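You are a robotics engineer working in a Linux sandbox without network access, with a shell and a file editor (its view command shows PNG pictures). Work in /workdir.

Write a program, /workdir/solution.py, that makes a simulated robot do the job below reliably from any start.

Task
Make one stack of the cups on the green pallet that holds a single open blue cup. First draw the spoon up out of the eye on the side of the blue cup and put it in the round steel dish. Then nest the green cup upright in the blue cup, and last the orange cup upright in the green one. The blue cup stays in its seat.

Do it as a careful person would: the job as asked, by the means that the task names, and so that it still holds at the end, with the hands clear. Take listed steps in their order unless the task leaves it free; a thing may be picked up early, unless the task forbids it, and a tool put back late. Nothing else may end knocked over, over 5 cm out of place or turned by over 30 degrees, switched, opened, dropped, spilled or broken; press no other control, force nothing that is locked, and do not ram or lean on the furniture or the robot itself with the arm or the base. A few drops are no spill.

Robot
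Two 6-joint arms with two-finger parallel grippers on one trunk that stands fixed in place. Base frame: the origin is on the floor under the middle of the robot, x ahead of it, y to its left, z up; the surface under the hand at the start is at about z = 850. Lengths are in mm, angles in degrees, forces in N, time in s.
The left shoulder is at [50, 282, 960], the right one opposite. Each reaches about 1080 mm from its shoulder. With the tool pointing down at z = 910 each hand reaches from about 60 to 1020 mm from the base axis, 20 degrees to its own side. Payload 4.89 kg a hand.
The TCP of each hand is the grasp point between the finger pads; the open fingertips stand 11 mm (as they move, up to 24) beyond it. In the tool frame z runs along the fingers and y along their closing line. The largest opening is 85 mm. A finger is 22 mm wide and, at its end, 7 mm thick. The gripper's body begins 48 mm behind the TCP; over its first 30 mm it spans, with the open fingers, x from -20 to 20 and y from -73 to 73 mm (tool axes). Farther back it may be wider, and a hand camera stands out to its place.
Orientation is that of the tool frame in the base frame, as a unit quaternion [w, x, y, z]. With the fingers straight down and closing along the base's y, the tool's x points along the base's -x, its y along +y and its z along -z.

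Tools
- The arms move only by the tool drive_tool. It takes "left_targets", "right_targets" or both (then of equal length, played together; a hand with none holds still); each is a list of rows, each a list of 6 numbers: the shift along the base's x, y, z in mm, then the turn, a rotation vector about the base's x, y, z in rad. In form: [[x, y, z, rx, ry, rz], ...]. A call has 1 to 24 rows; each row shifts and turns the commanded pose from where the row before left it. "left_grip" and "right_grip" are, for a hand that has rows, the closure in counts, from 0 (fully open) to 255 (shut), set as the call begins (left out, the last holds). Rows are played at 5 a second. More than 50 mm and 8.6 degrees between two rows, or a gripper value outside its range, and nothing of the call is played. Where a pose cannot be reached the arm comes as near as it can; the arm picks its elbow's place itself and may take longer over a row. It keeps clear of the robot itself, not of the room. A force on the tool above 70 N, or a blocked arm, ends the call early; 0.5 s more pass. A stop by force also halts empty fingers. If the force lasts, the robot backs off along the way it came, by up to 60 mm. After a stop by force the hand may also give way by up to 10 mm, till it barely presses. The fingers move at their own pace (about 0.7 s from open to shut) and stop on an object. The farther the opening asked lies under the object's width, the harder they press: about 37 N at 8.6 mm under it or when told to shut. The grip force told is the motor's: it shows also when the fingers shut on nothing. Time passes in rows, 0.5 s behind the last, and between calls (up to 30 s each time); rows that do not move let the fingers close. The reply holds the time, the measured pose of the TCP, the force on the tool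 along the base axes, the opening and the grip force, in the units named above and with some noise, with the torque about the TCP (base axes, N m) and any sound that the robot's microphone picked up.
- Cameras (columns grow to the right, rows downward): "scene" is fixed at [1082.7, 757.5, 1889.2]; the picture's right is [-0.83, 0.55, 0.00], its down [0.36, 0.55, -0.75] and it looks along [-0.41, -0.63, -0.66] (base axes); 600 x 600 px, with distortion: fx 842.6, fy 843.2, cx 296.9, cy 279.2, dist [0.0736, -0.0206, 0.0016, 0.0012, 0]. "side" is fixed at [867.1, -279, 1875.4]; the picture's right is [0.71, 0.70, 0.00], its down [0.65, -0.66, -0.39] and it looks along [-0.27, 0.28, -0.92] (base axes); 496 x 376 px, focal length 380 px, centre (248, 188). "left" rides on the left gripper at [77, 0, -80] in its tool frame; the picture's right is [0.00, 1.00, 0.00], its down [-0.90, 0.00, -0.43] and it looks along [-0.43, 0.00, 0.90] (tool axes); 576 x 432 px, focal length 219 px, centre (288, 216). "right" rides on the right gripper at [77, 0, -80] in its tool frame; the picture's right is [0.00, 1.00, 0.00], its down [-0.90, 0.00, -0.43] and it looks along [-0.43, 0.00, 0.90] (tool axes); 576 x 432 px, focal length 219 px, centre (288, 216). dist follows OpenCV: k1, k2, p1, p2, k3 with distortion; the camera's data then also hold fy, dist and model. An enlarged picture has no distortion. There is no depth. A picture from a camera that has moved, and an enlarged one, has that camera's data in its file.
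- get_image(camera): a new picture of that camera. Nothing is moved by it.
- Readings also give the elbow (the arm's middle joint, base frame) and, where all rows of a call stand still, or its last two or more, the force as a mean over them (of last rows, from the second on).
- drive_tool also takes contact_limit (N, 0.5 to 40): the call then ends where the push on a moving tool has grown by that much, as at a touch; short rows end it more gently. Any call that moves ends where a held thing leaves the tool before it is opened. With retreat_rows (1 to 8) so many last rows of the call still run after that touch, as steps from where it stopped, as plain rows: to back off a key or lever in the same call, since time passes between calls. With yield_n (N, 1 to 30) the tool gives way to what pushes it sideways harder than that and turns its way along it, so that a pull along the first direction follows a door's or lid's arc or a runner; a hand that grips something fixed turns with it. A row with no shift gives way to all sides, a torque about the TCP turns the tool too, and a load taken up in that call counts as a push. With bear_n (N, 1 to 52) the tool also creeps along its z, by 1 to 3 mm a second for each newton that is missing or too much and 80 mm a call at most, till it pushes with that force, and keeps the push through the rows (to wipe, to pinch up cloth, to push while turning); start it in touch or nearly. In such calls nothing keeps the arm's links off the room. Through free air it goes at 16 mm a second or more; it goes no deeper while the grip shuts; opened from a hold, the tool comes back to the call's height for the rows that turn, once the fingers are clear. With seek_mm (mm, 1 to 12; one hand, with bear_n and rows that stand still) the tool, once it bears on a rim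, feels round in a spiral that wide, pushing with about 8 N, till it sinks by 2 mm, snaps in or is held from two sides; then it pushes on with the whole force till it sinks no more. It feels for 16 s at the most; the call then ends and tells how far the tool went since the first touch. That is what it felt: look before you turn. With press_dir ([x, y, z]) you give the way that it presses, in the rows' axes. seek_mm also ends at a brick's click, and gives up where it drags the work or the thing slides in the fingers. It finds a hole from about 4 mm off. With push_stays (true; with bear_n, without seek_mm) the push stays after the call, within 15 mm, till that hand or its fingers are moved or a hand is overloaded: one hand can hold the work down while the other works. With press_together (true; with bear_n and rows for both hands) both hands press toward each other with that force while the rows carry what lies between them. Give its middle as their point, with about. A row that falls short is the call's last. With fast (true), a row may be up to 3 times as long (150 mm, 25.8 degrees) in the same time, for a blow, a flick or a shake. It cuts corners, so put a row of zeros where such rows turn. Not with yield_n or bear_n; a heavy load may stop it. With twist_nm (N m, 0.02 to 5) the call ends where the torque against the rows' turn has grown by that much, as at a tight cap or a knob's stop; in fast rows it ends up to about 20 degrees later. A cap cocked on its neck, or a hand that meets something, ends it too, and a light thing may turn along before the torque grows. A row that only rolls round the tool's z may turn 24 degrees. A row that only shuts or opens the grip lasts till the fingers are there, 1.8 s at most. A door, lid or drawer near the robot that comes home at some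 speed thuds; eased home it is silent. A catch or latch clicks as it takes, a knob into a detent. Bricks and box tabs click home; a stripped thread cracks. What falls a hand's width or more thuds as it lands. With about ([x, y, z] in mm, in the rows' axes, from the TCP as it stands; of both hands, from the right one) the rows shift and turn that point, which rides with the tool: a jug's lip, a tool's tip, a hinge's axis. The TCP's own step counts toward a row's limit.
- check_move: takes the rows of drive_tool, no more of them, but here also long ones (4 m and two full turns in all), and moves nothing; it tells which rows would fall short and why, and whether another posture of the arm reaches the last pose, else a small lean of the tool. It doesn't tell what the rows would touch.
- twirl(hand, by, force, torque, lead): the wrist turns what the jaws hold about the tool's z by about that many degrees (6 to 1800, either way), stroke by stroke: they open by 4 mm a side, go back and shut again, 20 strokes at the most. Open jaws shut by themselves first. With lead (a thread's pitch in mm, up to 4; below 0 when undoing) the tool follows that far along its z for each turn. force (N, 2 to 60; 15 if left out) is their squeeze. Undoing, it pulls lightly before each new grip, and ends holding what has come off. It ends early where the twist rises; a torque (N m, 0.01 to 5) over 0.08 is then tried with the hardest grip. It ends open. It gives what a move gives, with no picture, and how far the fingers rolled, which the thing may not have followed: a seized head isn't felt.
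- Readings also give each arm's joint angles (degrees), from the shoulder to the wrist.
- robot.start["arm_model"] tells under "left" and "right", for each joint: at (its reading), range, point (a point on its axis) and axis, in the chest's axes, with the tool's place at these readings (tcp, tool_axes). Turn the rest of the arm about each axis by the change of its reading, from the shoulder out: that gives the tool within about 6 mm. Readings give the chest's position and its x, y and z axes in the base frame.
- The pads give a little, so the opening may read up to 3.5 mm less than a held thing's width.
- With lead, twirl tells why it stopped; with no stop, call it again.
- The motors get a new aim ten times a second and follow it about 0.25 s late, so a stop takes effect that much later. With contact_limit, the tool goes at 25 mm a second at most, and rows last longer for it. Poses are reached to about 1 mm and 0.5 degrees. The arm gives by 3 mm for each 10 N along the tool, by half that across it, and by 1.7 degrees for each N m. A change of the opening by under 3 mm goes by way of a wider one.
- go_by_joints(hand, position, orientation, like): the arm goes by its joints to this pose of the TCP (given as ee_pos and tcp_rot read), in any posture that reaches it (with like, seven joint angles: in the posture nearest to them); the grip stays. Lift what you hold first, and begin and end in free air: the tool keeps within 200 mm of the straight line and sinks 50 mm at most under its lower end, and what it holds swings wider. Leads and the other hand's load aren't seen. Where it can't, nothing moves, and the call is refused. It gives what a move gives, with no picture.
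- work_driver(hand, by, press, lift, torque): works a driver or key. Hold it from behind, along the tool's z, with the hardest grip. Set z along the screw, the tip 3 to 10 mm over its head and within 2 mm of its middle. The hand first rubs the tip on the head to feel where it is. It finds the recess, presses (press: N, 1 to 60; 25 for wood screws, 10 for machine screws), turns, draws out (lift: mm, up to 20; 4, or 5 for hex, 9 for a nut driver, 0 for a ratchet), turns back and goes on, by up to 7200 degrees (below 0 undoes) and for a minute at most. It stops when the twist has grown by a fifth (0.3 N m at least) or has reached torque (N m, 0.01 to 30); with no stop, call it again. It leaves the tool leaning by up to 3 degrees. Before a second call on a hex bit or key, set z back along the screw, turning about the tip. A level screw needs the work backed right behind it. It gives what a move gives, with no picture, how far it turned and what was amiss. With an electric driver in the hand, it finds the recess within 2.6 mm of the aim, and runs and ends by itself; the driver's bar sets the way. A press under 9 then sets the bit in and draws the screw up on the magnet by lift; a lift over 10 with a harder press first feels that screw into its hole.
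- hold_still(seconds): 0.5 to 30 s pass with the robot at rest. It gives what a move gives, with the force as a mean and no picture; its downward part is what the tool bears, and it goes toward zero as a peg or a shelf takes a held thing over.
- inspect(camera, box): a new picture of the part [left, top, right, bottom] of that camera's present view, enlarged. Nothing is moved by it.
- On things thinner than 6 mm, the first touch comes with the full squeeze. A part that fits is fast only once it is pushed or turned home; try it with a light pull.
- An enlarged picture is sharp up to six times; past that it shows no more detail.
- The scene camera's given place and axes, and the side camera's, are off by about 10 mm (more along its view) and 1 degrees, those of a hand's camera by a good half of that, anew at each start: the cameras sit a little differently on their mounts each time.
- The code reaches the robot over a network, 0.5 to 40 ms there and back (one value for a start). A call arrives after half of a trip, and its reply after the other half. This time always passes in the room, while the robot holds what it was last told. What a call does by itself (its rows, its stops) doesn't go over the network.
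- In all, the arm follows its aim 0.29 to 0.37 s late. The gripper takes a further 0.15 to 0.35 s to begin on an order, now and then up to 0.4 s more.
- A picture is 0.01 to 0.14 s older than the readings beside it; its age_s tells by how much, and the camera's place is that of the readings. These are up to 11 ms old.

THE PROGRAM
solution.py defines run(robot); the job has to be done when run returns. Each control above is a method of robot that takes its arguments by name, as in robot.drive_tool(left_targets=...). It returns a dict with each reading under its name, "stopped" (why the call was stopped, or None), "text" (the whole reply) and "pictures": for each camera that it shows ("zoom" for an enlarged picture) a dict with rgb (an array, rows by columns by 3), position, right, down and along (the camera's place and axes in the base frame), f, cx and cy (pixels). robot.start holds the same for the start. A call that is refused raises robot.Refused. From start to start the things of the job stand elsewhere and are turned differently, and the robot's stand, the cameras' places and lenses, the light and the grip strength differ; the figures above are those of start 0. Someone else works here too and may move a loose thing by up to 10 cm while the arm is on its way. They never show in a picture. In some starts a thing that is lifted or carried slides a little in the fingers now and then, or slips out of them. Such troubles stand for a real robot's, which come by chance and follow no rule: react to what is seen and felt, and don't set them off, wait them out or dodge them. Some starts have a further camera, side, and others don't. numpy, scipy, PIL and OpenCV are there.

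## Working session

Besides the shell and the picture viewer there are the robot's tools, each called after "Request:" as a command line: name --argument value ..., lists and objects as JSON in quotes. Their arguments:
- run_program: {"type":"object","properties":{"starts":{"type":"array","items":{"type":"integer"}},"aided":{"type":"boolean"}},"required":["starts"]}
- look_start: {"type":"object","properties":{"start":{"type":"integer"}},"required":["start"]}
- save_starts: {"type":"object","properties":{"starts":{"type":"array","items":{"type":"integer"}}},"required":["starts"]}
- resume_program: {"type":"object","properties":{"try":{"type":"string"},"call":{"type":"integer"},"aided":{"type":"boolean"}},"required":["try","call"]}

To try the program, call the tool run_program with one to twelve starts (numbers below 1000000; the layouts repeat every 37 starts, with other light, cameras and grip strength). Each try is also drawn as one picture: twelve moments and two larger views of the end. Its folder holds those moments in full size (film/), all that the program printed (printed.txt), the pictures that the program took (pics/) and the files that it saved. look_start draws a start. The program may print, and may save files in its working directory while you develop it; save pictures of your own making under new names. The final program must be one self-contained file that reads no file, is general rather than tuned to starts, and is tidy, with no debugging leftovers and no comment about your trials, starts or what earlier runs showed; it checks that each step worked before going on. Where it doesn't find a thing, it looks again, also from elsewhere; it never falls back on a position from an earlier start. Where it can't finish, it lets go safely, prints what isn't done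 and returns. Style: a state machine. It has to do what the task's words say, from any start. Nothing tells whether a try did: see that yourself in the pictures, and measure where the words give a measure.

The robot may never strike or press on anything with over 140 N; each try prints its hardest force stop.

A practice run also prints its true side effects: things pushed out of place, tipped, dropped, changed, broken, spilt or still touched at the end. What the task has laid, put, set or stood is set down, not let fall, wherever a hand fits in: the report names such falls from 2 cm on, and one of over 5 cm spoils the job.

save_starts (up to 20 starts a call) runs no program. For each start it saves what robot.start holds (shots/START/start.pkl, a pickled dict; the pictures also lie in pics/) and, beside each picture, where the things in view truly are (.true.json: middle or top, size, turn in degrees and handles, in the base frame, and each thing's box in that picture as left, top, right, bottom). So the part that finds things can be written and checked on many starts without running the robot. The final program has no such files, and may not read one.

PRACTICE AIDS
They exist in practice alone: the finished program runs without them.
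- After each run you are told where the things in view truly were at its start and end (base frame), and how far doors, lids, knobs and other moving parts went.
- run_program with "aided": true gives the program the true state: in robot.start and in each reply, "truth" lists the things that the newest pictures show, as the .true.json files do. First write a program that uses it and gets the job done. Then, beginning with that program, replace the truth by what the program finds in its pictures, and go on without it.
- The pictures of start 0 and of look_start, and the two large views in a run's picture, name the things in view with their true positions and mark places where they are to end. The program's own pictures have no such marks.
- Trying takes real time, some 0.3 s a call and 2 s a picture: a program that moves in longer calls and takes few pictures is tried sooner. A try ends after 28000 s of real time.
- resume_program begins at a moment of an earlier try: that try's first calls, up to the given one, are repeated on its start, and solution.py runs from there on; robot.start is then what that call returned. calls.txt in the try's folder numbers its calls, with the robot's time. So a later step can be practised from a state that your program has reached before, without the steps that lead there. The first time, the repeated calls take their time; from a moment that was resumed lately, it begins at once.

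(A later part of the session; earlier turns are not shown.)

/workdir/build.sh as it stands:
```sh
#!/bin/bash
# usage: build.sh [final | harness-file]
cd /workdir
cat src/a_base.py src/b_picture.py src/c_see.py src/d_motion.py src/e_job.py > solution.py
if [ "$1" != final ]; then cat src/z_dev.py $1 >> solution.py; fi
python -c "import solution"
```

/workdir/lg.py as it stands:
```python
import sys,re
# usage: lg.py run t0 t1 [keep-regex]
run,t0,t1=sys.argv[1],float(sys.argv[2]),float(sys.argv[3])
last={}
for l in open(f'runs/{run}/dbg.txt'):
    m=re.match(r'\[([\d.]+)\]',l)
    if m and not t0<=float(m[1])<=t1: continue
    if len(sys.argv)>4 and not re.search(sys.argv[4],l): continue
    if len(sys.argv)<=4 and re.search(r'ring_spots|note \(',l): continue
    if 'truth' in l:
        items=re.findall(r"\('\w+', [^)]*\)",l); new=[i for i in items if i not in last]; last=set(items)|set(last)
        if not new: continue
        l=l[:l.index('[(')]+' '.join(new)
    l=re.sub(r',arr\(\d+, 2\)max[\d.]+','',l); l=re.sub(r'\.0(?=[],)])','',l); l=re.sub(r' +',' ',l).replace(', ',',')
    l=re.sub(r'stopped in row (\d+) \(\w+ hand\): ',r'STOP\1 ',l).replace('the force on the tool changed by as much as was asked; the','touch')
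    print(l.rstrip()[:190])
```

View /workdir/runs/032_start160/film.png

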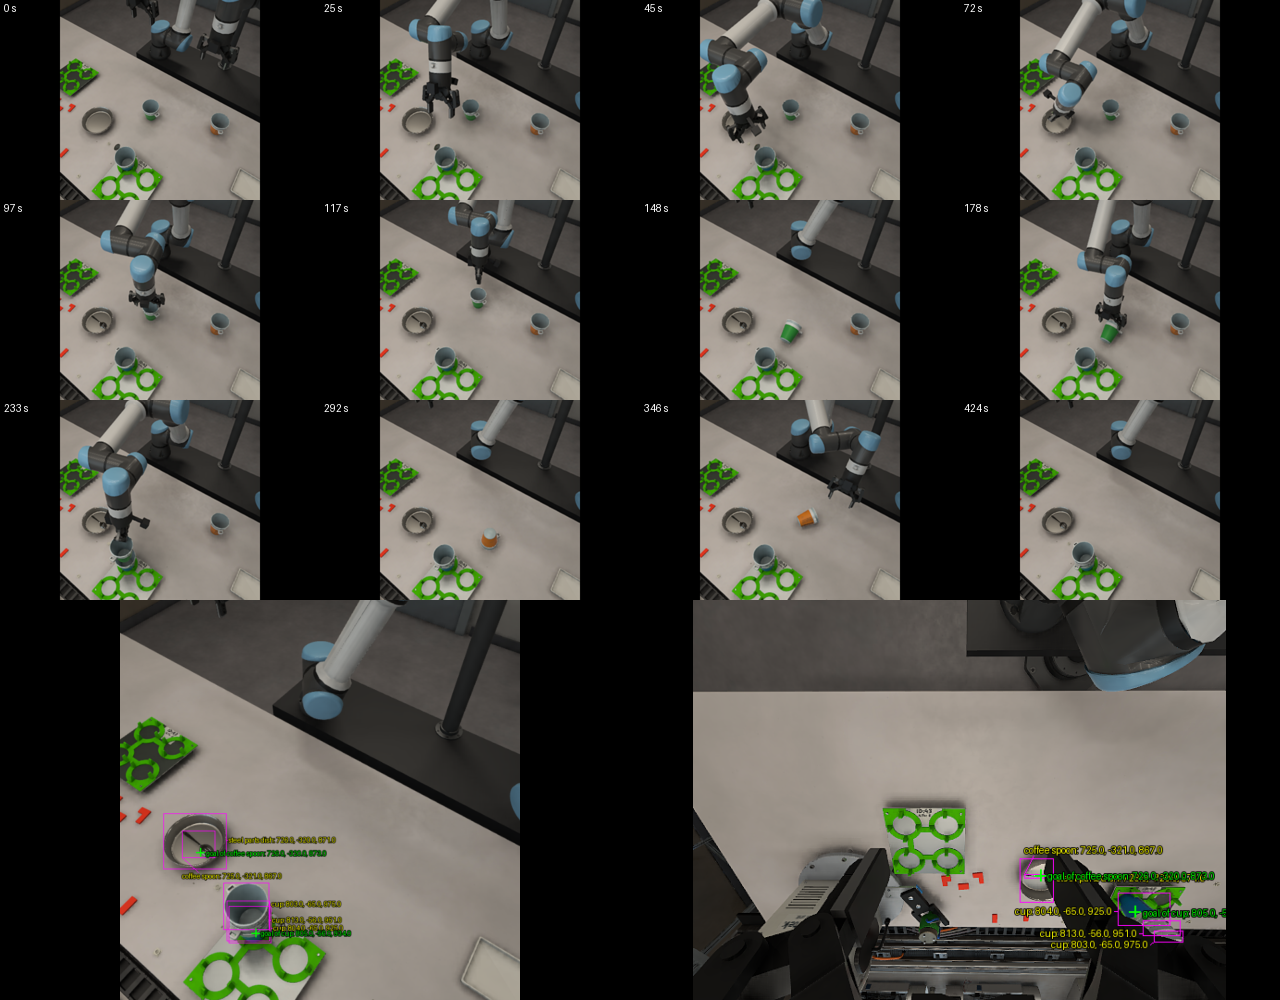

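```bash
cd /workdir && ./build.sh && cat src/c_see.py
```

```text
# ---------------------------------------------------------------- colours

def colour_mask(picture, colour):
    """The pixels of a colour, after the picture has been balanced on its bright grey parts."""
    rgb = cv2.blur(picture.rgb.astype(np.float32), (2, 2), anchor=(0, 0)) / 255
    some = rgb[::4, ::4].reshape(-1, 3)
    grey = some[np.argsort(some.min(axis=1))[int(0.7 * len(some)):]]
    tint = np.median(grey / np.maximum(grey.mean(axis=1, keepdims=True), 0.01), axis=0)
    hue, saturation, value = cv2.split(cv2.cvtColor(rgb / np.clip(tint, 0.8, 1.2), cv2.COLOR_RGB2HSV))
    low, high, least = COLOURS[colour]
    mask = ((hue > low) & (hue < high) & (saturation > least) & (value > 0.08)).astype(np.uint8)
    return cv2.morphologyEx(mask, cv2.MORPH_OPEN, np.ones((3, 3), np.uint8))


def work_area(height, step):
    x, y = np.meshgrid(np.arange(140.0, 1120, step), np.arange(-640.0, 640, step))
    return np.dstack([x, y, np.full(x.shape, height)])


def coverage(picture, colour, grid, blur):
    """For each grid point the share of its surroundings that has this colour in the picture."""
    mask = colour_mask(picture, colour).astype(np.float32)
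    return gaussian_filter(picture.sample(mask, grid) * picture.shows(grid), blur / length(grid[0, 1] - grid[0, 0]))


def peaks(score, grid, least, apart=90):
    """The separate high places of a score map, highest first."""
    score, found = score.copy(), []
    while score.max() > least and len(found) < 3:
        found.append(grid[np.unravel_index(score.argmax(), score.shape)])
        score[length(grid - found[-1]) < apart] = 0
    return found


def cup_spots(pictures, colour, table, least=0.3):
    """Where the coloured part of a cup may be, whether it stands or lies."""
    grid = work_area(table + (70 if colour == "blue" else 38), 5)
    votes = sum(np.minimum(coverage(picture, colour, grid, 20), 0.5) for picture in pictures)
    if colour == "blue":
        votes *= sum(coverage(picture, "lime", grid, 50) for picture in pictures) > 0.2
    return peaks(gaussian_filter(votes, 2), grid, least)


def pallet_cells(pictures, table):
    """Points that cover the pallets."""
    grid = work_area(table + 25, 5)
    seen = sum(picture.shows(grid) for picture in pictures)
    votes = sum(coverage(picture, "lime", grid, 12) > 0.2 for picture in pictures)
    return grid[::4, ::4][((votes > 0.55 * seen) & (seen > 1))[::4, ::4]]


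# ---------------------------------------------------------------- outlines

def log_image(picture, blur):
    return cv2.GaussianBlur(np.log(picture.rgb.astype(np.float32) + 25), (0, 0), max(blur, 0.5))


def edge_field(image, faint):
    """Each pixel's edge as a complex number with twice the angle of its normal, of size up to 1."""
    rows, columns = np.gradient(image, axis=(0, 1))
    slope = columns + 1j * rows
    return np.mean(slope ** 2, axis=2) / (np.mean(np.abs(slope) ** 2, axis=2) + faint ** 2)


def outline_fit(picture, curves, blur):
    """How well curves in the room, each a row of points, lie on the picture's edges: 1 at best."""
    blur *= picture.pixels_per_mm(curves[0, 0])
    edges = edge_field(log_image(picture, blur), 0.025 / blur)
    middles = (curves[:, 1:] + curves[:, :-1]) / 2
    found = picture.sample(np.dstack([edges.real, edges.imag]), middles) @ (1, 1j) * picture.shows(middles)
    along = np.diff(picture.project(curves) @ (1, 1j), axis=1)
    return -np.mean(np.real(found * np.exp(-2j * np.angle(along))), axis=1)


class Patch:
    """The edges of a picture, laid out on a plane."""

    def __init__(self, picture, centre, half, step, axes=np.eye(3), faint=0.02):
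        line = np.arange(-round(half / step), round(half / step) + 1) * step
        self.grid = centre + line[None, :, None] * axes[:, 0] + line[:, None, None] * axes[:, 1]
        self.step = step
        image = picture.sample(log_image(picture, 0.5 * step * picture.pixels_per_mm(centre)), self.grid)
        edges = edge_field(cv2.GaussianBlur(image, (0, 0), 0.7), faint)
        self.edges = (edges * picture.shows(self.grid)).astype(np.complex64)

    def match(self, *curves):
        """How well curves, each a row of complex points in mm, fit when shifted to each grid point: 1 at best."""
        points = np.concatenate([(curve[1:] + curve[:-1]) / 2 for curve in curves]) / self.step
        along = np.concatenate([np.diff(curve) for curve in curves])
        half = int(np.abs(points).max()) + 2
        kernel = np.zeros((2 * half + 1, 2 * half + 1), np.complex64)
        cells = np.round(points.imag).astype(int) + half, np.round(points.real).astype(int) + half
        np.add.at(kernel, cells, -along ** 2 / np.abs(along) / np.abs(along).sum())
        return sum(cv2.filter2D(part(self.edges).copy(), -1, part(kernel).copy(), borderType=cv2.BORDER_CONSTANT)
                   for part in (np.real, np.imag))

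    def best(self, score, within):
        """The highest score not farther than this from the patch's middle, and its place."""
        middle = len(score) // 2
        score[length(self.grid - self.grid[middle, middle]) > within] = -1
        index = np.unravel_index(score.argmax(), score.shape)
        return score[index], self.grid[index]


def ring(radius):
    return radius * np.exp(1j * np.linspace(0, 2 * np.pi, 241))


def ring_spots(pictures, centre, half, radius):
    """Where a level ring at the centre's height shows in several pictures whose places are only roughly known."""
    score = 0
    for picture in pictures:
        patch = Patch(picture, centre, half, radius / 18, faint=0.05)
        score = score + cv2.dilate(np.maximum(patch.match(ring(radius)), 0) ** 2, np.ones((5, 5)))
    return peaks(gaussian_filter(score, 1.5), patch.grid, 0.3)


def cup_tops(pictures, close, colour, table):
    """Where the top of a cup of this colour may be. Places at which the close pictures show a rim come first."""
    rims, others = [], []
    for spot in cup_spots(pictures, colour, table):
        spot = at_height(spot, table + CUP_HEIGHT + SEAT_HEIGHT * (colour == "blue"))
        near = [rim for rim in ring_spots(close, spot, 100, MOUTH_RADIUS + 1) if length(rim - spot) < 55]
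        (rims if near else others).append(near[0] if near else spot)
    return rims + others


def bare_cells(pictures, table):
    """Points around which the table looks empty."""
    votes, seen = 0, 0
    for picture in pictures:
        patch = Patch(picture, at_height(WORK_MIDDLE, table), 480, 4.0, faint=0.05)
        shown = picture.shows(patch.grid)
        votes = votes + shown * (cv2.blur(np.abs(patch.edges), (21, 21)) < 0.03)
        seen = seen + shown
    return patch.grid[::10, ::10][(votes > 0.45 * seen)[::10, ::10]]


def find_dish(picture, guess, within=115):
    """The score and the middle of the best fit of the dish's rim."""
    patch = Patch(picture, guess, DISH_RADIUS + within + 5, 1.5, faint=0.03)
    return patch.best(patch.match(ring(DISH_RADIUS)), within)


def mouth_edge(picture, rim, axis, width):
    """Pixels on the edge where the dark inside of a cup ends at its bright rim."""
    radii = MOUTH_RADIUS + np.arange(-width - 1, width + 1, 0.1)
    spokes = circle(np.zeros(3), axis, 1.0, 90)
    grid = rim + spokes[:, None] * radii[:, None]
    image = np.log(picture.rgb.astype(np.float32).mean(axis=2) + 10)
    strip = gaussian_filter1d(picture.sample(image, grid), 0.7, axis=0, mode="wrap")
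    rise = gaussian_filter1d(strip, 3.5, axis=1, order=1)[:, 10:-10] * 10
    strong = np.maximum(0.4 * rise.max(axis=1, keepdims=True), 0.03)
    crest = (rise[:, 1:-1] > strong) & (rise[:, 1:-1] >= rise[:, :-2]) & (rise[:, 1:-1] >= rise[:, 2:])
    index = np.arange(len(grid)), crest.argmax(axis=1) + 11
    bright = strip[index] > np.median(strip[index]) - 0.7
    return picture.project(grid[index][crest.any(axis=1) & bright & picture.shows(grid[index])])


def mouth_misfit(picture, pixels, rim, axis=UP):
    return length(picture.on_plane(pixels, rim, axis) - rim) - MOUTH_RADIUS


def fit_mouth(picture, rim, axis, hinges):
    """Refine a cup's pose on its mouth, letting it tilt about these hinges.

    Returns the share of the mouth that fits, the rim, the axis and the pixels.
    """
    sideways = np.cross(np.reshape(hinges, (-1, 3)), axis) / 57.3

    def misfit(x):
        return np.append(mouth_misfit(picture, pixels, rim + x[:3], unit(axis + x[3:] @ sideways)), x / 30)

    for width in (4.0, 2.5, 2.0):
        pixels = mouth_edge(picture, rim, axis, width)
        if len(pixels) < 20:
            return 0.0, rim, axis, pixels
        x = least_squares(misfit, np.zeros(3 + len(sideways)), loss="cauchy", f_scale=0.3).x
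        rim, axis = rim + x[:3], unit(axis + x[3:] @ sideways)
    good = np.abs(mouth_misfit(picture, pixels, rim, axis)) < 0.7
    return good.sum() / 90, rim, axis, pixels[good]


def find_mouth(picture, guess, within, depths=(0,), axis=UP, hinges=()):
    """Search for an open cup near a guess, at several depths along its axis, and fit it."""
    patches = [Patch(picture, guess + depth * axis, RIM_RADIUS + within + 5, 1.0, plane_axes(axis)) for depth in depths]
    tries = [patch.best(patch.match(ring(MOUTH_RADIUS), ring(RIM_RADIUS)), within) for patch in patches]
    tries.sort(key=lambda found: -found[0])
    return max((fit_mouth(picture, rim, axis, hinges) for _, rim in tries[:3]), key=lambda fit: fit[0])


def fit_mount(sightings, rim):
    """The camera's mount and the rim's middle that explain one nearly upright cup in several pictures."""

    def misfit(x):
        errors = []
        for picture, pixels in sightings:
            picture.set_mount(x[:6])
            errors.append(mouth_misfit(picture, pixels, x[6:9], unit(np.append(x[10:], 57.3))) - x[9])
        return np.concatenate(errors + [x[:3] / 20, x[3:6] / 2, x[9:] * (2, 1, 1)])

    result = least_squares(misfit, np.r_[np.zeros(6), rim, np.zeros(3)], loss="soft_l1", f_scale=0.3)
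    return result.x[:6], result.x[6:9], np.median(np.abs(misfit(result.x)))


def polyline(corners, spacing=1.0):
    corners = np.array(corners)
    reach = np.append(0, np.cumsum(np.abs(np.diff(corners))))
    return np.interp(np.arange(0, reach[-1], spacing), reach, corners)


def mirrored(half):
    """A curve that is even about the real axis, from its one half."""
    return polyline(list(half) + list(np.conj(half))[::-1])


def eye_fit(picture, rim, azimuths):
    """How well the top of a cup's eye, with its slot, fits at these azimuths."""
    outward, sideways = heading(azimuths)[:, None], heading(azimuths + 90)[:, None]
    return np.mean([outline_fit(picture, rim - EYE_DEPTH * UP + curve.real[:, None] * outward
                                + curve.imag[:, None] * sideways, 0.6)
                    for curve in (mirrored(EYE_OUTLINE), mirrored(SLOT_OUTLINE))], axis=0)


def bowl_fit(picture, widest, azimuths, blur):
    """How well the bowl of the standing spoon fits, given the middle of its widest part and where it faces."""
    curve = mirrored(BOWL_OUTLINE)
    sideways = heading(azimuths + 90)[..., None, :]
    return outline_fit(picture, widest[:, None] + curve.real[:, None] * UP + curve.imag[:, None] * sideways, blur)


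def find_lying_spoon(picture, centre, within):
    """The score, the middle and the heading (toward the bowl) of the best fit of a spoon on a level surface."""
    bowl = mirrored(BOWL_OUTLINE) - SPOON_MIDDLE
    handle = mirrored(NECK_AND_HANDLE) - SPOON_MIDDLE

    def search(patch, angles, within):
        spins = np.exp(1j * np.radians(angles))
        scores = (np.minimum(patch.match(bowl * spin), patch.match(handle * spin)) for spin in spins)
        fits = [(*patch.best(score, within), angle) for score, angle in zip(scores, angles)]
        return max(fits, key=lambda fit: fit[0])

    _, middle, angle = search(Patch(picture, centre, within + 60, 1.6, faint=0.04), np.arange(0, 360, 4), within)
    return search(Patch(picture, middle, 70, 0.8, faint=0.03), angle + np.arange(-4, 5), 6)


class Silhouette:
    """One colour in a scaled cutting of a picture, around a place where a cup may be."""

    def __init__(self, picture, colour, place):
        self.picture = picture
        self.scale = 0.6 / picture.pixels_per_mm(place)
        self.corner = picture.project(place) - 80 / self.scale
        mask = cv2.blur(colour_mask(picture, colour) * 255, (int(1 / self.scale) | 1,) * 2)
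        mask = cv2.warpAffine(mask, self.scale * np.column_stack([np.eye(2), -self.corner]), (160, 160))
        self.mask = cv2.morphologyEx(mask, cv2.MORPH_CLOSE, np.ones((7, 7)))

    def overlap(self, rim, axis):
        """How well the coloured part of a cup in this pose would cover the colour: 1 at best."""
        spokes = circle(np.zeros(3), axis, 1.0, 16)
        depths = np.array([0, BAND_DEPTH, BAND_DEPTH, CUP_HEIGHT])[:, None, None]
        radii = np.array([RIM_RADIUS, BAND_RADIUS + 2, BAND_RADIUS, BOTTOM_RADIUS])[:, None, None]
        rings = (self.picture.project(rim - depths * axis + radii * spokes) - self.corner) * self.scale
        rings = np.clip(rings * 16, -2e4, 2e4).astype(np.int32)
        shape = np.zeros_like(self.mask)
        cv2.fillConvexPoly(shape, cv2.convexHull(rings[2:].reshape(-1, 2)), 255, cv2.LINE_AA, 4)
        depth = (rim - self.picture.position) @ axis
        if not BAND_DEPTH < depth < CUP_HEIGHT:
            cover = rings[:2] if depth <= BAND_DEPTH else rings[3]
            cv2.fillConvexPoly(shape, cv2.convexHull(cover.reshape(-1, 2)), 0, cv2.LINE_AA, 4)
        return cv2.sumElems(cv2.min(shape, self.mask))[0] / (cv2.sumElems(cv2.max(shape, self.mask))[0] + 1)


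def fit_cup(silhouettes, guess):
    """The overlap, rim and axis of the cup that explains its colour in pictures from several sides."""

    def cup(x, start):
        axis = unit(start + plane_axes(start)[:, :2] @ x[3:] / 57.3)
        return x[:3] + BAND_MIDDLE * axis, axis

    def misfit(x, start):
        return 1 - np.mean([silhouette.overlap(*cup(x, start)) for silhouette in silhouettes])

    def improve(x, start, size, rounds):
        simplex = x + size * np.vstack([np.zeros(5), np.diag([1, 1, 0.6, 1.5, 1.5])])
        result = minimize(misfit, x, (start,), "Nelder-Mead", options={"initial_simplex": simplex, "maxfev": rounds})
        return result.fun, result.x, start

    middle = np.append(guess, (0, 0))
    starts = [UP, -UP] + list(heading(np.arange(0, 360, 45)) + np.tan(np.radians(WALL_TAPER)) * UP)
    fits = sorted((improve(middle, unit(start), 12, 90) for start in starts), key=lambda fit: fit[0])
    error, x, start = min((improve(x, start, 5, 250) for _, x, start in fits[:3]), key=lambda fit: fit[0])
    return (1 - error, *cup(x, start))


def cup_pose(pictures, colour, guess, table):
    """The rim and axis of the cup near a guess in two pictures, or None if what they show is no such cup."""
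    silhouettes = [Silhouette(picture, colour, guess) for picture in pictures]

    def open_above(rim, axis):
        return (max(silhouette.overlap(rim, axis) for silhouette in silhouettes) > 0.4
                and all(find_mouth(picture, rim, 15, (-6, 0, 6), axis)[0] > 0.6 for picture in pictures))

    rim = find_mouth(pictures[-1], at_height(guess, table + CUP_HEIGHT), 55)[1]
    if open_above(rim, UP):
        return rim, UP
    overlap, rim, axis = fit_cup(silhouettes, guess)
    if angle_between(axis, UP) < 30:
        return next(((rim, upright) for upright in (axis, UP) if open_above(rim, upright)), None)
    return (rim, axis) if overlap > 0.65 and (rim - BAND_MIDDLE * axis)[2] > table + 20 else None
```

Request:
run_program --starts '[185,186,187,188,189,190,191,192,193,194,195,196]' --aided true

```text
start 185: the program ran to its end; ended at 217 s after 164 calls; force stops 0; side effects: none; picture: runs/033_start185/film.png
truly, at the start (base frame, mm): coffee spoon middle [858.0, 43.0, 942.0], turned -24.0 degrees; steel parts dish middle [657.0, -259.0, 871.0], turned 36.0 degrees; cup middle [764.0, -48.0, 898.0], turned -177.0 degrees; cup middle [866.0, 82.0, 925.0], turned -100.0 degrees; cup middle [502.0, 243.0, 898.0], turned -79.0 degrees
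truly, at the end (base frame, mm): coffee spoon middle [656.0, -259.0, 867.0], turned 88.0 degrees; steel parts dish middle [657.0, -259.0, 871.0], turned 36.0 degrees; cup middle [861.0, 88.0, 949.0], turned -147.0 degrees; cup middle [866.0, 84.0, 925.0], turned -102.0 degrees; cup middle [870.0, 84.0, 972.0], turned -80.0 degrees
truly, parts that move: lid stopper turns from 0 (shut) to 80 (open) degrees: 0 at the start, 0 to 0 on the way, 0 at the end
pinch_cup: the orange cup is not as it was seen
Done: the spoon is in the dish and the cups are stacked.

start 186: the program ran to its end; ended at 169 s after 123 calls; force stops 0; side effects: none; picture: runs/033_start186/film.png
truly, at the start (base frame, mm): coffee spoon middle [844.0, -140.0, 942.0], turned -24.0 degrees; steel parts dish middle [845.0, -337.0, 871.0], turned -13.0 degrees; cup middle [497.0, -266.0, 898.0], turned 24.0 degrees; cup middle [852.0, -101.0, 925.0], turned -100.0 degrees; cup middle [598.0, 174.0, 898.0], turned -150.0 degrees
truly, at the end (base frame, mm): coffee spoon middle [839.0, -337.0, 867.0], turned 105.0 degrees; steel parts dish middle [845.0, -337.0, 871.0], turned -13.0 degrees; cup middle [860.0, -88.0, 950.0], turned 17.0 degrees; cup middle [850.0, -99.0, 925.0], turned -101.0 degrees; cup middle [845.0, -86.0, 975.0], turned 145.0 degrees
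truly, parts that move: lid stopper turns from 0 (shut) to 80 (open) degrees: 0 at the start, 0 to 0 on the way, 0 at the end
Done: the spoon is in the dish and the cups are stacked.

start 187: the program ran to its end; ended at 201 s after 142 calls; force stops 0; side effects: none; picture: runs/033_start187/film.png
truly, at the start (base frame, mm): coffee spoon middle [894.0, -115.0, 942.0], turned -24.0 degrees; steel parts dish middle [603.0, -447.0, 871.0], turned 171.0 degrees; cup middle [483.0, -157.0, 898.0], turned 172.0 degrees; cup middle [902.0, -76.0, 925.0], turned -100.0 degrees; cup middle [444.0, -6.0, 898.0], turned -116.0 degrees
truly, at the end (base frame, mm): coffee spoon middle [599.0, -447.0, 867.0], turned 75.0 degrees; steel parts dish middle [603.0, -447.0, 871.0], turned 171.0 degrees; cup middle [896.0, -61.0, 949.0], turned 148.0 degrees; cup middle [901.0, -74.0, 925.0], turned -100.0 degrees; cup middle [901.0, -74.0, 972.0], turned -102.0 degrees
pinch_cup: the green cup is not as it was seen
Done: the spoon is in the dish and the cups are stacked.

start 188: the program ran to its end; ended at 214 s after 163 calls; force stops 0; side effects: none; picture: runs/033_start188/film.png
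truly, at the start (base frame, mm): coffee spoon middle [679.0, -7.0, 942.0], turned -24.0 degrees; steel parts dish middle [446.0, -271.0, 871.0], turned -67.0 degrees; cup middle [362.0, 17.0, 898.0], turned -21.0 degrees; cup middle [687.0, 32.0, 925.0], turned -100.0 degrees; cup middle [412.0, 367.0, 898.0], turned 112.0 degrees; puzzle tray middle [570.0, 370.0, 856.0], turned -88.0 degrees
truly, at the end (base frame, mm): coffee spoon middle [448.0, -273.0, 867.0], turned 94.0 degrees; steel parts dish middle [446.0, -271.0, 871.0], turned -67.0 degrees; cup middle [696.0, 40.0, 951.0], turned -17.0 degrees; cup middle [687.0, 34.0, 925.0], turned -96.0 degrees; cup middle [680.0, 39.0, 974.0], turned -156.0 degrees
truly, parts that move: lid stopper turns from 0 (shut) to 80 (open) degrees: 0 at the start, 0 to 0 on the way, 0 at the end
pinch_cup: the green cup is not as it was seen
Done: the spoon is in the dish and the cups are stacked.

start 189: the program ran to its end; ended at 194 s after 137 calls; force stops 0; side effects: none; picture: runs/033_start189/film.png
truly, at the start (base frame, mm): coffee spoon middle [794.0, 31.0, 942.0], turned -24.0 degrees; steel parts dish middle [460.0, -295.0, 871.0], turned -53.0 degrees; cup middle [455.0, -20.0, 898.0], turned 75.0 degrees; cup middle [802.0, 70.0, 925.0], turned -100.0 degrees; cup middle [495.0, 180.0, 898.0], turned 146.0 degrees
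truly, at the end (base frame, mm): coffee spoon middle [458.0, -296.0, 867.0], turned 92.0 degrees; steel parts dish middle [460.0, -295.0, 871.0], turned -53.0 degrees; cup middle [805.0, 86.0, 951.0], turned 68.0 degrees; cup middle [800.0, 70.0, 925.0], turned -102.0 degrees; cup middle [800.0, 86.0, 976.0], turned 100.0 degrees; cup pallet middle [600.0, -605.0, 875.0], turned -90.0 degrees
Done: the spoon is in the dish and the cups are stacked.

start 190: the program ran to its end; ended at 183 s after 138 calls; force stops 0; side effects: none; picture: runs/033_start190/film.png
truly, at the start (base frame, mm): coffee spoon middle [844.0, -58.0, 942.0], turned -24.0 degrees; steel parts dish middle [707.0, -340.0, 871.0], turned 59.0 degrees; cup middle [479.0, -256.0, 898.0], turned 92.0 degrees; cup middle [852.0, -19.0, 925.0], turned -100.0 degrees; cup middle [471.0, 2.0, 898.0], turned -154.0 degrees; cup pallet middle [650.0, -605.0, 875.0], turned -90.0 degrees
truly, at the end (base frame, mm): coffee spoon middle [707.0, -339.0, 867.0], turned 74.0 degrees; steel parts dish middle [707.0, -340.0, 871.0], turned 59.0 degrees; cup middle [855.0, -1.0, 950.0], turned 92.0 degrees; cup middle [853.0, -18.0, 925.0], turned -102.0 degrees; cup middle [848.0, -5.0, 976.0], turned 151.0 degrees
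pinch_cup: the green cup is not as it was seen
Done: the spoon is in the dish and the cups are stacked.

start 191: the program ran to its end; ended at 226 s after 170 calls; force stops 0; side effects: none; picture: runs/033_start191/film.png
truly, at the start (base frame, mm): coffee spoon middle [746.0, 43.0, 942.0], turned -24.0 degrees; steel parts dish middle [460.0, -255.0, 871.0], turned 30.0 degrees; cup middle [461.0, -36.0, 898.0], turned 111.0 degrees; cup middle [754.0, 82.0, 925.0], turned -100.0 degrees; cup middle [414.0, 182.0, 898.0], turned -172.0 degrees
truly, at the end (base frame, mm): coffee spoon middle [458.0, -254.0, 867.0], turned 83.0 degrees; steel parts dish middle [460.0, -255.0, 871.0], turned 30.0 degrees; cup middle [751.0, 98.0, 951.0], turned 114.0 degrees; cup middle [753.0, 82.0, 925.0], turned -98.0 degrees; cup middle [747.0, 93.0, 974.0], turned 159.0 degrees
truly, parts that move: lid stopper turns from 0 (shut) to 80 (open) degrees: 0 at the start, 0 to 0 on the way, 0 at the end
nest_cup: the load has slipped out of the fingers
Done: the spoon is in the dish and the cups are stacked.

start 192: the program ran to its end; ended at 170 s after 125 calls; force stops 0; side effects: none; picture: runs/033_start192/film.png
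truly, at the start (base frame, mm): coffee spoon middle [844.0, -100.0, 942.0], turned -24.0 degrees; steel parts dish middle [550.0, -366.0, 871.0], turned -37.0 degrees; cup middle [617.0, -149.0, 898.0], turned 75.0 degrees; cup middle [852.0, -61.0, 925.0], turned -100.0 degrees; cup middle [396.0, -8.0, 898.0], turned 16.0 degrees
truly, at the end (base frame, mm): coffee spoon middle [548.0, -365.0, 867.0], turned 90.0 degrees; steel parts dish middle [550.0, -366.0, 871.0], turned -37.0 degrees; cup middle [857.0, -44.0, 951.0], turned 69.0 degrees; cup middle [852.0, -60.0, 925.0], turned -102.0 degrees; cup middle [861.0, -49.0, 975.0], turned 19.0 degrees
Done: the spoon is in the dish and the cups are stacked.

start 193: the program ran to its end; ended at 221 s after 172 calls; force stops 0; side effects: none; picture: runs/033_start193/film.png
truly, at the start (base frame, mm): coffee spoon middle [673.0, -6.0, 943.0], turned -97.0 degrees; steel parts dish middle [523.0, -446.0, 871.0], turned 94.0 degrees; cup middle [625.0, -187.0, 898.0], turned 126.0 degrees; cup middle [680.0, 32.0, 925.0], turned -100.0 degrees; cup middle [389.0, 173.0, 898.0], turned 36.0 degrees
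truly, at the end (base frame, mm): coffee spoon middle [518.0, -444.0, 867.0], turned 76.0 degrees; steel parts dish middle [523.0, -446.0, 871.0], turned 94.0 degrees; cup middle [678.0, 49.0, 949.0], turned 124.0 degrees; cup middle [680.0, 34.0, 925.0], turned -102.0 degrees; cup middle [690.0, 39.0, 974.0], turned -21.0 degrees; lid stopper middle [529.0, 685.0, 872.0], turned to 0.0 degrees (shut 0.0, open 80.0); cup lid middle [519.0, 703.0, 860.0], turned 110.0 degrees
truly, parts that move: lid stopper turns from 0 (shut) to 80 (open) degrees: 0 at the start, 0 to 0 on the way, 0 at the end
nest_cup: the load has slipped out of the fingers
Done: the spoon is in the dish and the cups are stacked.

start 194: the program ran to its end; ended at 324 s after 244 calls; force stops 0; side effects: none; picture: runs/033_start194/film.png
truly, at the start (base frame, mm): coffee spoon middle [773.0, 43.0, 942.0], turned -24.0 degrees; steel parts dish middle [625.0, -227.0, 871.0], turned 176.0 degrees; cup middle [450.0, 26.0, 898.0], turned -38.0 degrees; cup middle [781.0, 82.0, 925.0], turned -100.0 degrees; cup middle [451.0, 197.0, 898.0], turned 55.0 degrees
truly, at the end (base frame, mm): coffee spoon middle [624.0, -226.0, 867.0], turned 91.0 degrees; steel parts dish middle [625.0, -227.0, 871.0], turned 176.0 degrees; cup middle [787.0, 87.0, 950.0], turned -39.0 degrees; cup middle [779.0, 84.0, 925.0], turned -100.0 degrees; cup middle [787.0, 97.0, 975.0], turned 39.0 degrees
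truly, parts that move: lid stopper turns from 0 (shut) to 80 (open) degrees: 0 at the start, 0 to 0 on the way, 0 at the end
pinch_cup: the green cup is not as it was seen
pinch_cup: the load has slipped out of the fingers
pinch_cup: the load has slipped out of the fingers
Done: the spoon is in the dish and the cups are stacked.

start 195: the program ran to its end; ended at 219 s after 145 calls; force stops 0; side effects: none; picture: runs/033_start195/film.png
truly, at the start (base frame, mm): coffee spoon middle [844.0, 75.0, 942.0], turned -24.0 degrees; steel parts dish middle [804.0, -41.0, 873.0], turned 7.0 degrees; cup middle [375.0, 105.0, 898.0], turned 81.0 degrees; cup middle [852.0, 114.0, 925.0], turned -100.0 degrees; cup middle [543.0, 190.0, 898.0], turned 47.0 degrees
truly, at the end (base frame, mm): coffee spoon middle [803.0, -41.0, 869.0], turned 135.0 degrees; steel parts dish middle [804.0, -41.0, 873.0], turned 7.0 degrees; cup middle [855.0, 131.0, 949.0], turned 75.0 degrees; cup middle [851.0, 115.0, 925.0], turned -101.0 degrees; cup middle [858.0, 129.0, 974.0], turned 46.0 degrees; lid stopper middle [528.0, 685.0, 872.0], turned to 0.0 degrees (shut 0.0, open 80.0); cup lid middle [519.0, 704.0, 860.0], turned 110.0 degrees
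truly, parts that move: lid stopper turns from 0 (shut) to 80 (open) degrees: 0 at the start, 0 to 0 on the way, 0 at the end; rail carriage slides from 0 (shut) to 300 (open) mm: 0 at the start, 0 to 0 on the way, 0 at the end
Done: the spoon is in the dish and the cups are stacked.

start 196: the program ran to its end; ended at 166 s after 122 calls; force stops 0; side effects: none; picture: runs/033_start196/film.png
truly, at the start (base frame, mm): coffee spoon middle [842.0, -94.0, 943.0], turned -38.0 degrees; steel parts dish middle [626.0, -303.0, 871.0], turned -160.0 degrees; cup middle [701.0, -67.0, 898.0], turned 93.0 degrees; cup middle [849.0, -55.0, 926.0], turned -100.0 degrees; cup middle [638.0, 166.0, 898.0], turned 165.0 degrees
truly, at the end (base frame, mm): coffee spoon middle [624.0, -303.0, 867.0], turned 86.0 degrees; steel parts dish middle [626.0, -303.0, 871.0], turned -159.0 degrees; cup middle [848.0, -37.0, 949.0], turned 100.0 degrees; cup middle [848.0, -54.0, 926.0], turned -102.0 degrees; cup middle [843.0, -41.0, 973.0], turned 149.0 degrees
truly, parts that move: lid stopper turns from 0 (shut) to 80 (open) degrees: 0 at the start, 0 to 0 on the way, 0 at the end
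Done: the spoon is in the dish and the cups are stacked.
```

```bash
cd /workdir && for s in 185 187 188 190; do echo == $s; t=$(grep 'PRINT pinch' runs/033_start$s/dbg.txt | head -1 | sed 's/^\[\([0-9]*\).*/\1/'); python lg.py 033_start$s $((t-22)) $((t+12)) 'truth|PRINT|STATE|cup_pose' | cut -c1-170; done; echo == 194; python lg.py 033_start194 85 260 'truth|PRINT|STATE|THUD' | cut -c1-150
```

```text
== 185
[151.3] STATE check_stack
[153.4] truth 32 ('cof',[656,-259,867],88,174) ('ste',[657,-259,871],36,0) ('cup',[861,88,949],-147,1) ('cup',[866,84,925],-102,0) ('cup',[502,243,898],-79,0)
[153.4] STATE find_cup
[161.2] cup_pose ((pic34,pic36),orange) -> ([500.5,250.5,944.5],[0,0,1])
[161.2] STATE pinch_cup
[169.2] truth 39 ('cup',[450,159,898],-79,0)
[170.8] PRINT pinch_cup: the orange cup is not as it was seen
[170.8] STATE find_cup
[177.8] cup_pose ((pic41,pic43),orange) -> ([449.3,166.8,944.4],[0,0,1])
[177.8] STATE pinch_cup
== 187
[91.1] truth 17 ('cof',[599,-447,867],75,174) ('ste',[603,-447,871],171,0) ('cup',[483,-157,898],172,0) ('cup',[901,-74,925],-100,0) ('cup',[444,-6,898],-116,0)
[91.1] STATE find_cup
[98.9] cup_pose ((pic19,pic21),green) -> ([490.6,-157.7,945.3],[0,0,1])
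[98.9] STATE pinch_cup
[107.5] truth 24 ('cup',[404,-106,898],172,0)
[109.2] PRINT pinch_cup: the green cup is not as it was seen
[109.2] STATE find_cup
[118.7] cup_pose ((pic26,pic28),green) -> ([411.8,-106.1,945.5],[0,0,1])
[118.7] STATE pinch_cup
== 188
[79] truth 15 ('cof',[448,-273,867],94,174) ('ste',[446,-271,871],-67,0) ('cup',[362,17,898],-21,0) ('cup',[687,34,925],-100,0) ('cup',[412,367,898],112,0)
[79] STATE check_stack
[83] STATE find_cup
[88.8] cup_pose ((pic19,pic21),green) -> ([355.1,20.5,945.3],[0,0,1])
[88.8] STATE pinch_cup
[98.2] truth 24 ('cup',[320,-74,898],-21,0)
[99.8] PRINT pinch_cup: the green cup is not as it was seen
[99.8] STATE find_cup
[109.2] cup_pose ((pic26,pic28),green) -> ([313.4,-70.7,945.2],[0,0,1])
[109.2] STATE pinch_cup
== 190
[79.1] truth 15 ('cof',[707,-339,867],74,174) ('ste',[707,-340,871],59,0) ('cup',[479,-256,898],92,0) ('cup',[853,-18,925],-102,0) ('cup',[471,2,898],-154,0)
[79.1] STATE check_stack
[83.6] STATE find_cup
[91.6] cup_pose ((pic19,pic21),green) -> ([479.1,-263.5,945.8],[0,0,1])
[91.6] STATE pinch_cup
[100] truth 24 ('cup',[552,-220,898],94,0)
[101.6] PRINT pinch_cup: the green cup is not as it was seen
[101.6] STATE find_cup
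[109.8] cup_pose ((pic26,pic28),green) -> ([552.8,-227.8,945.9],[0,0,1])
[109.8] STATE pinch_cup
== 194
[87.9] truth 19 ('cof',[624,-226,867],91,174) ('ste',[625,-227,871],176,0) ('cup',[450,26,898],-38,0) ('cup',[779,84,925],-100,0) ('cup',[451,197,898]
[91.9] STATE pinch_cup
[101.6] truth 24 ('cup',[544,-8,898],-37,0)
[103.2] PRINT pinch_cup: the green cup is not as it was seen
[103.2] STATE find_cup
[109.7] STATE pinch_cup
[126.1] STATE nest_cup
[129.9] truth 32 ('cup',[779,84,1037],-38,8)
[139.5] STATE check_stack
[141.3] truth 33 ('cup',[787,87,950],-39,0)
[141.3] STATE find_cup
[176.7] STATE pinch_cup
[190.8] PRINT pinch_cup: the load has slipped out of the fingers
[190.8] STATE recover
[194.8] STATE survey
[212.2] STATE check_stack
[217.2] truth 52 ('cup',[463,191,898],58,0)
[217.2] STATE find_cup
[230.2] STATE pinch_cup
[246.2] PRINT pinch_cup: the load has slipped out of the fingers
[246.2] STATE recover
[250.2] STATE survey
```

```bash
cd /workdir && for s in 191 193; do echo == $s; t=$(grep 'PRINT nest' runs/033_start$s/dbg.txt | head -1 | sed 's/^\[\([0-9]*\).*/\1/'); python lg.py 033_start$s $((t-12)) $((t+2)) | cut -c1-170;  python lg.py 033_start$s $((t+2)) $((t+50)) 'truth|PRINT|STATE' | cut -c1-170; done; sed -n 305,340p src/e_job.py; head -20 src/a_base.py
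```

```text
== 191
[137.8] go right [407,137,1010] n 11 err [0.9,-0.7,1.5] post [579,7,62] w 26.4 0.1
[137.8] plan 14 of 48 open 26 (253.00,-1)
[137.8] truth 32 ('cof',[458,-254,867],83,174) ('ste',[460,-255,871],30,0) ('cup',[751,98,951],113,0) ('cup',[753,82,925],-99,0) ('cup',[414,182,898],-172,0)
[137.8] find_mouth (pic32,[421,183.4,945.4]) -> (0.90,[420.7,183,945.2],[0,0,1])
[140] go right [408,140,982] n 7 err [-0.7,0.3,-0.7] post [569,7,62] w 26.4 0.1
[140] find_mouth (pic33,[421,183.4,945.4]) -> (0.84,[420.8,183.2,944.9],[0,0,1])
[142.8] go right [409,146,940] n 10 err [0.5,-0.3,0.1] post [558,7,63] w 26.4 0.0
[144.7] go right [410,146,940] n 1 err [0,0.1,0.1] post [558,7,63] w 5.3 21.6
[146.2] go right [410,146,969] n 5 err [-0.6,-0.5,-0.4] post [568,7,63] w 5.3 21.4
[146.2] STATE nest_cup
[148.9] go right [713,61,1099] n 16 err [-136.7,39.1,-71.6] post [637,12,71] w 0.0 19.3 STOP11 the held thing left the tool; the commanded pose is now th
[148.9] PRINT nest_cup: the load has slipped out of the fingers
[148.9] STATE recover
[153.3] STATE survey
[170.7] STATE check_stack
[180.6] truth 40 ('cof',[458,-254,867],83,174) ('ste',[460,-255,871],30,0) ('cup',[751,98,951],113,0) ('cup',[753,82,925],-99,0) ('cup',[490,172,898],-163,0)
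[180.6] STATE find_cup
[188.5] STATE pinch_cup
== 193
[132.9] go right [384,119,1011] n 6 err [-2.2,0.4,-1] post [559,6,44] w 25.5 0.0
[132.9] plan 13 of 47 open 26 (271.00,-1)
[132.9] truth 32 ('cof',[518,-444,867],76,174) ('ste',[523,-446,871],94,0) ('cup',[678,49,949],124,1) ('cup',[681,33,925],-101,0) ('cup',[389,173,898],36,0)
[132.9] find_mouth (pic32,[383.1,168,946]) -> (0.82,[383.1,167.7,945.2],[0,0,1])
[135.2] go right [384,123,982] n 7 err [2.4,0.6,1.6] post [552,6,44] w 25.5 0.0
[136.2] go right [384,123,982] n 2 err [0.3,-0.3,-0.3] post [549,6,44] w 25.5 0.1
[136.2] find_mouth (pic33,[383.1,168,946]) -> (0.70,[383.1,167.8,945],[0,0,1])
[138.9] go right [384,129,941] n 10 err [-0.8,-0.9,-0.2] post [535,6,45] w 25.5 0.1
[140.9] go right [383,128,940] n 1 err [-0.1,0.1,0.3] post [535,6,45] w 4.7 25.0
[142.3] go right [383,128,969] n 5 err [0.5,0.8,-0.5] post [548,6,45] w 4.7 24.8
[142.3] STATE nest_cup
[144.6] go right [652,18,1102] n 15 err [-151.9,64.1,-103.2] post [585,7,58] w 0.0 22.9 STOP9 the held thing left the tool; the commanded pose is now the
[144.6] PRINT nest_cup: the load has slipped out of the fingers
[144.6] STATE recover
[148.2] STATE survey
[165.2] STATE check_stack
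[174.4] truth 40 ('cof',[518,-444,867],76,174) ('ste',[523,-446,871],94,0) ('cup',[678,49,949],124,1) ('cup',[681,33,925],-101,0) ('cup',[418,161,898],22,0)
[174.4] STATE find_cup
[183.4] STATE pinch_cup
        require(share > 0.6, "the rim of the blue cup is not seen")
        self.note("blue", at_height(rim, self.top[2]))
        azimuths = np.arange(0, 360, 1.5)
        places = self.top + BOWL_FROM_AXIS * heading(azimuths) + BOWL_ABOVE_RIM * UP
        best = np.argmax(eye_fit(picture, self.top, azimuths) + bowl_fit(picture, places, azimuths, 0.8))
        azimuth = azimuths[best]
        picture = self.look(places[best], skyward(azimuth, 35), 170, 50)
        shifts = np.mgrid[-7:7:0.4, -6:9:0.4].reshape(2, -1).T
        places = places[best] + shifts @ np.array([heading(azimuth + 90), UP])
        scores = bowl_fit(picture, places, azimuth, 0.5)
        self.spoon = places[scores.argmax()], azimuth
        return scores.max() > 0.35

    def spoon_in_dish(self):
        self.measure_dish(self.look(self.places["dish"], UP, 280, 190))
        floor = self.places["dish"] + (DISH_FLOOR + 4 - DISH_HEIGHT) * UP
        self.spoon_laid = find_lying_spoon(self.arm.close_up(floor, 130), floor, 52)[0] > 0.4
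        return self.spoon_laid

    def measure_dish(self, picture):
        score, centre = find_dish(picture, self.places["dish"])
        self.confirm("dish", score > 0.45, "the dish is not where it was")
        self.note("dish", centre)

    def draw_spoon(self):
        """Take the standing spoon by the edges of its bowl and draw it out along its handle."""
        widest, azimuth = self.spoon
        self.measure_dish(self.look(self.places["dish"], UP, 280, 190))
        along = skyward(azimuth, 90 - HANDLE_SLOPE)
        plans = []
        for arm, slant in product(self.arms, (35, 25, 45, 15)):
            grasp = bowl_pose(widest, -skyward(azimuth, 90 - slant), heading(azimuth))
            poses = [backed_off(grasp, 45), grasp, (grasp[0] + 90 * along, grasp[1])]
            plans.append(self.plan(arm, poses, 44, ["blue"], 6 * abs(slant - 35), slant))
        _, arm, (_, grasp, drawn), _, slant = self.begin(plans, "no arm can take hold of the spoon")
        self.close_on_bowl(self.feel_toward(grasp, 5) < 4)
"""Put the spoon of the blue cup in the steel dish, then nest the green and the orange cup in the blue one.

Lengths are in mm and angles in degrees, in the base frame unless a name says otherwise.
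A pose is a pair (position, rotation matrix). A cup is given by the middle of its rim and by its
axis, which points from the bottom to the mouth.
"""
from collections import Counter, namedtuple
from enum import Enum
from itertools import islice, product

import cv2
import numpy as np
from scipy.ndimage import gaussian_filter, gaussian_filter1d
from scipy.optimize import least_squares, minimize
from scipy.spatial.transform import Rotation

UP = np.array([0.0, 0.0, 1.0])
LEVEL_AXES = np.eye(3)[:2]
TOOL_DOWN = np.diag([-1.0, 1.0, -1.0])
TABLE_ABOUT = 850.0
```

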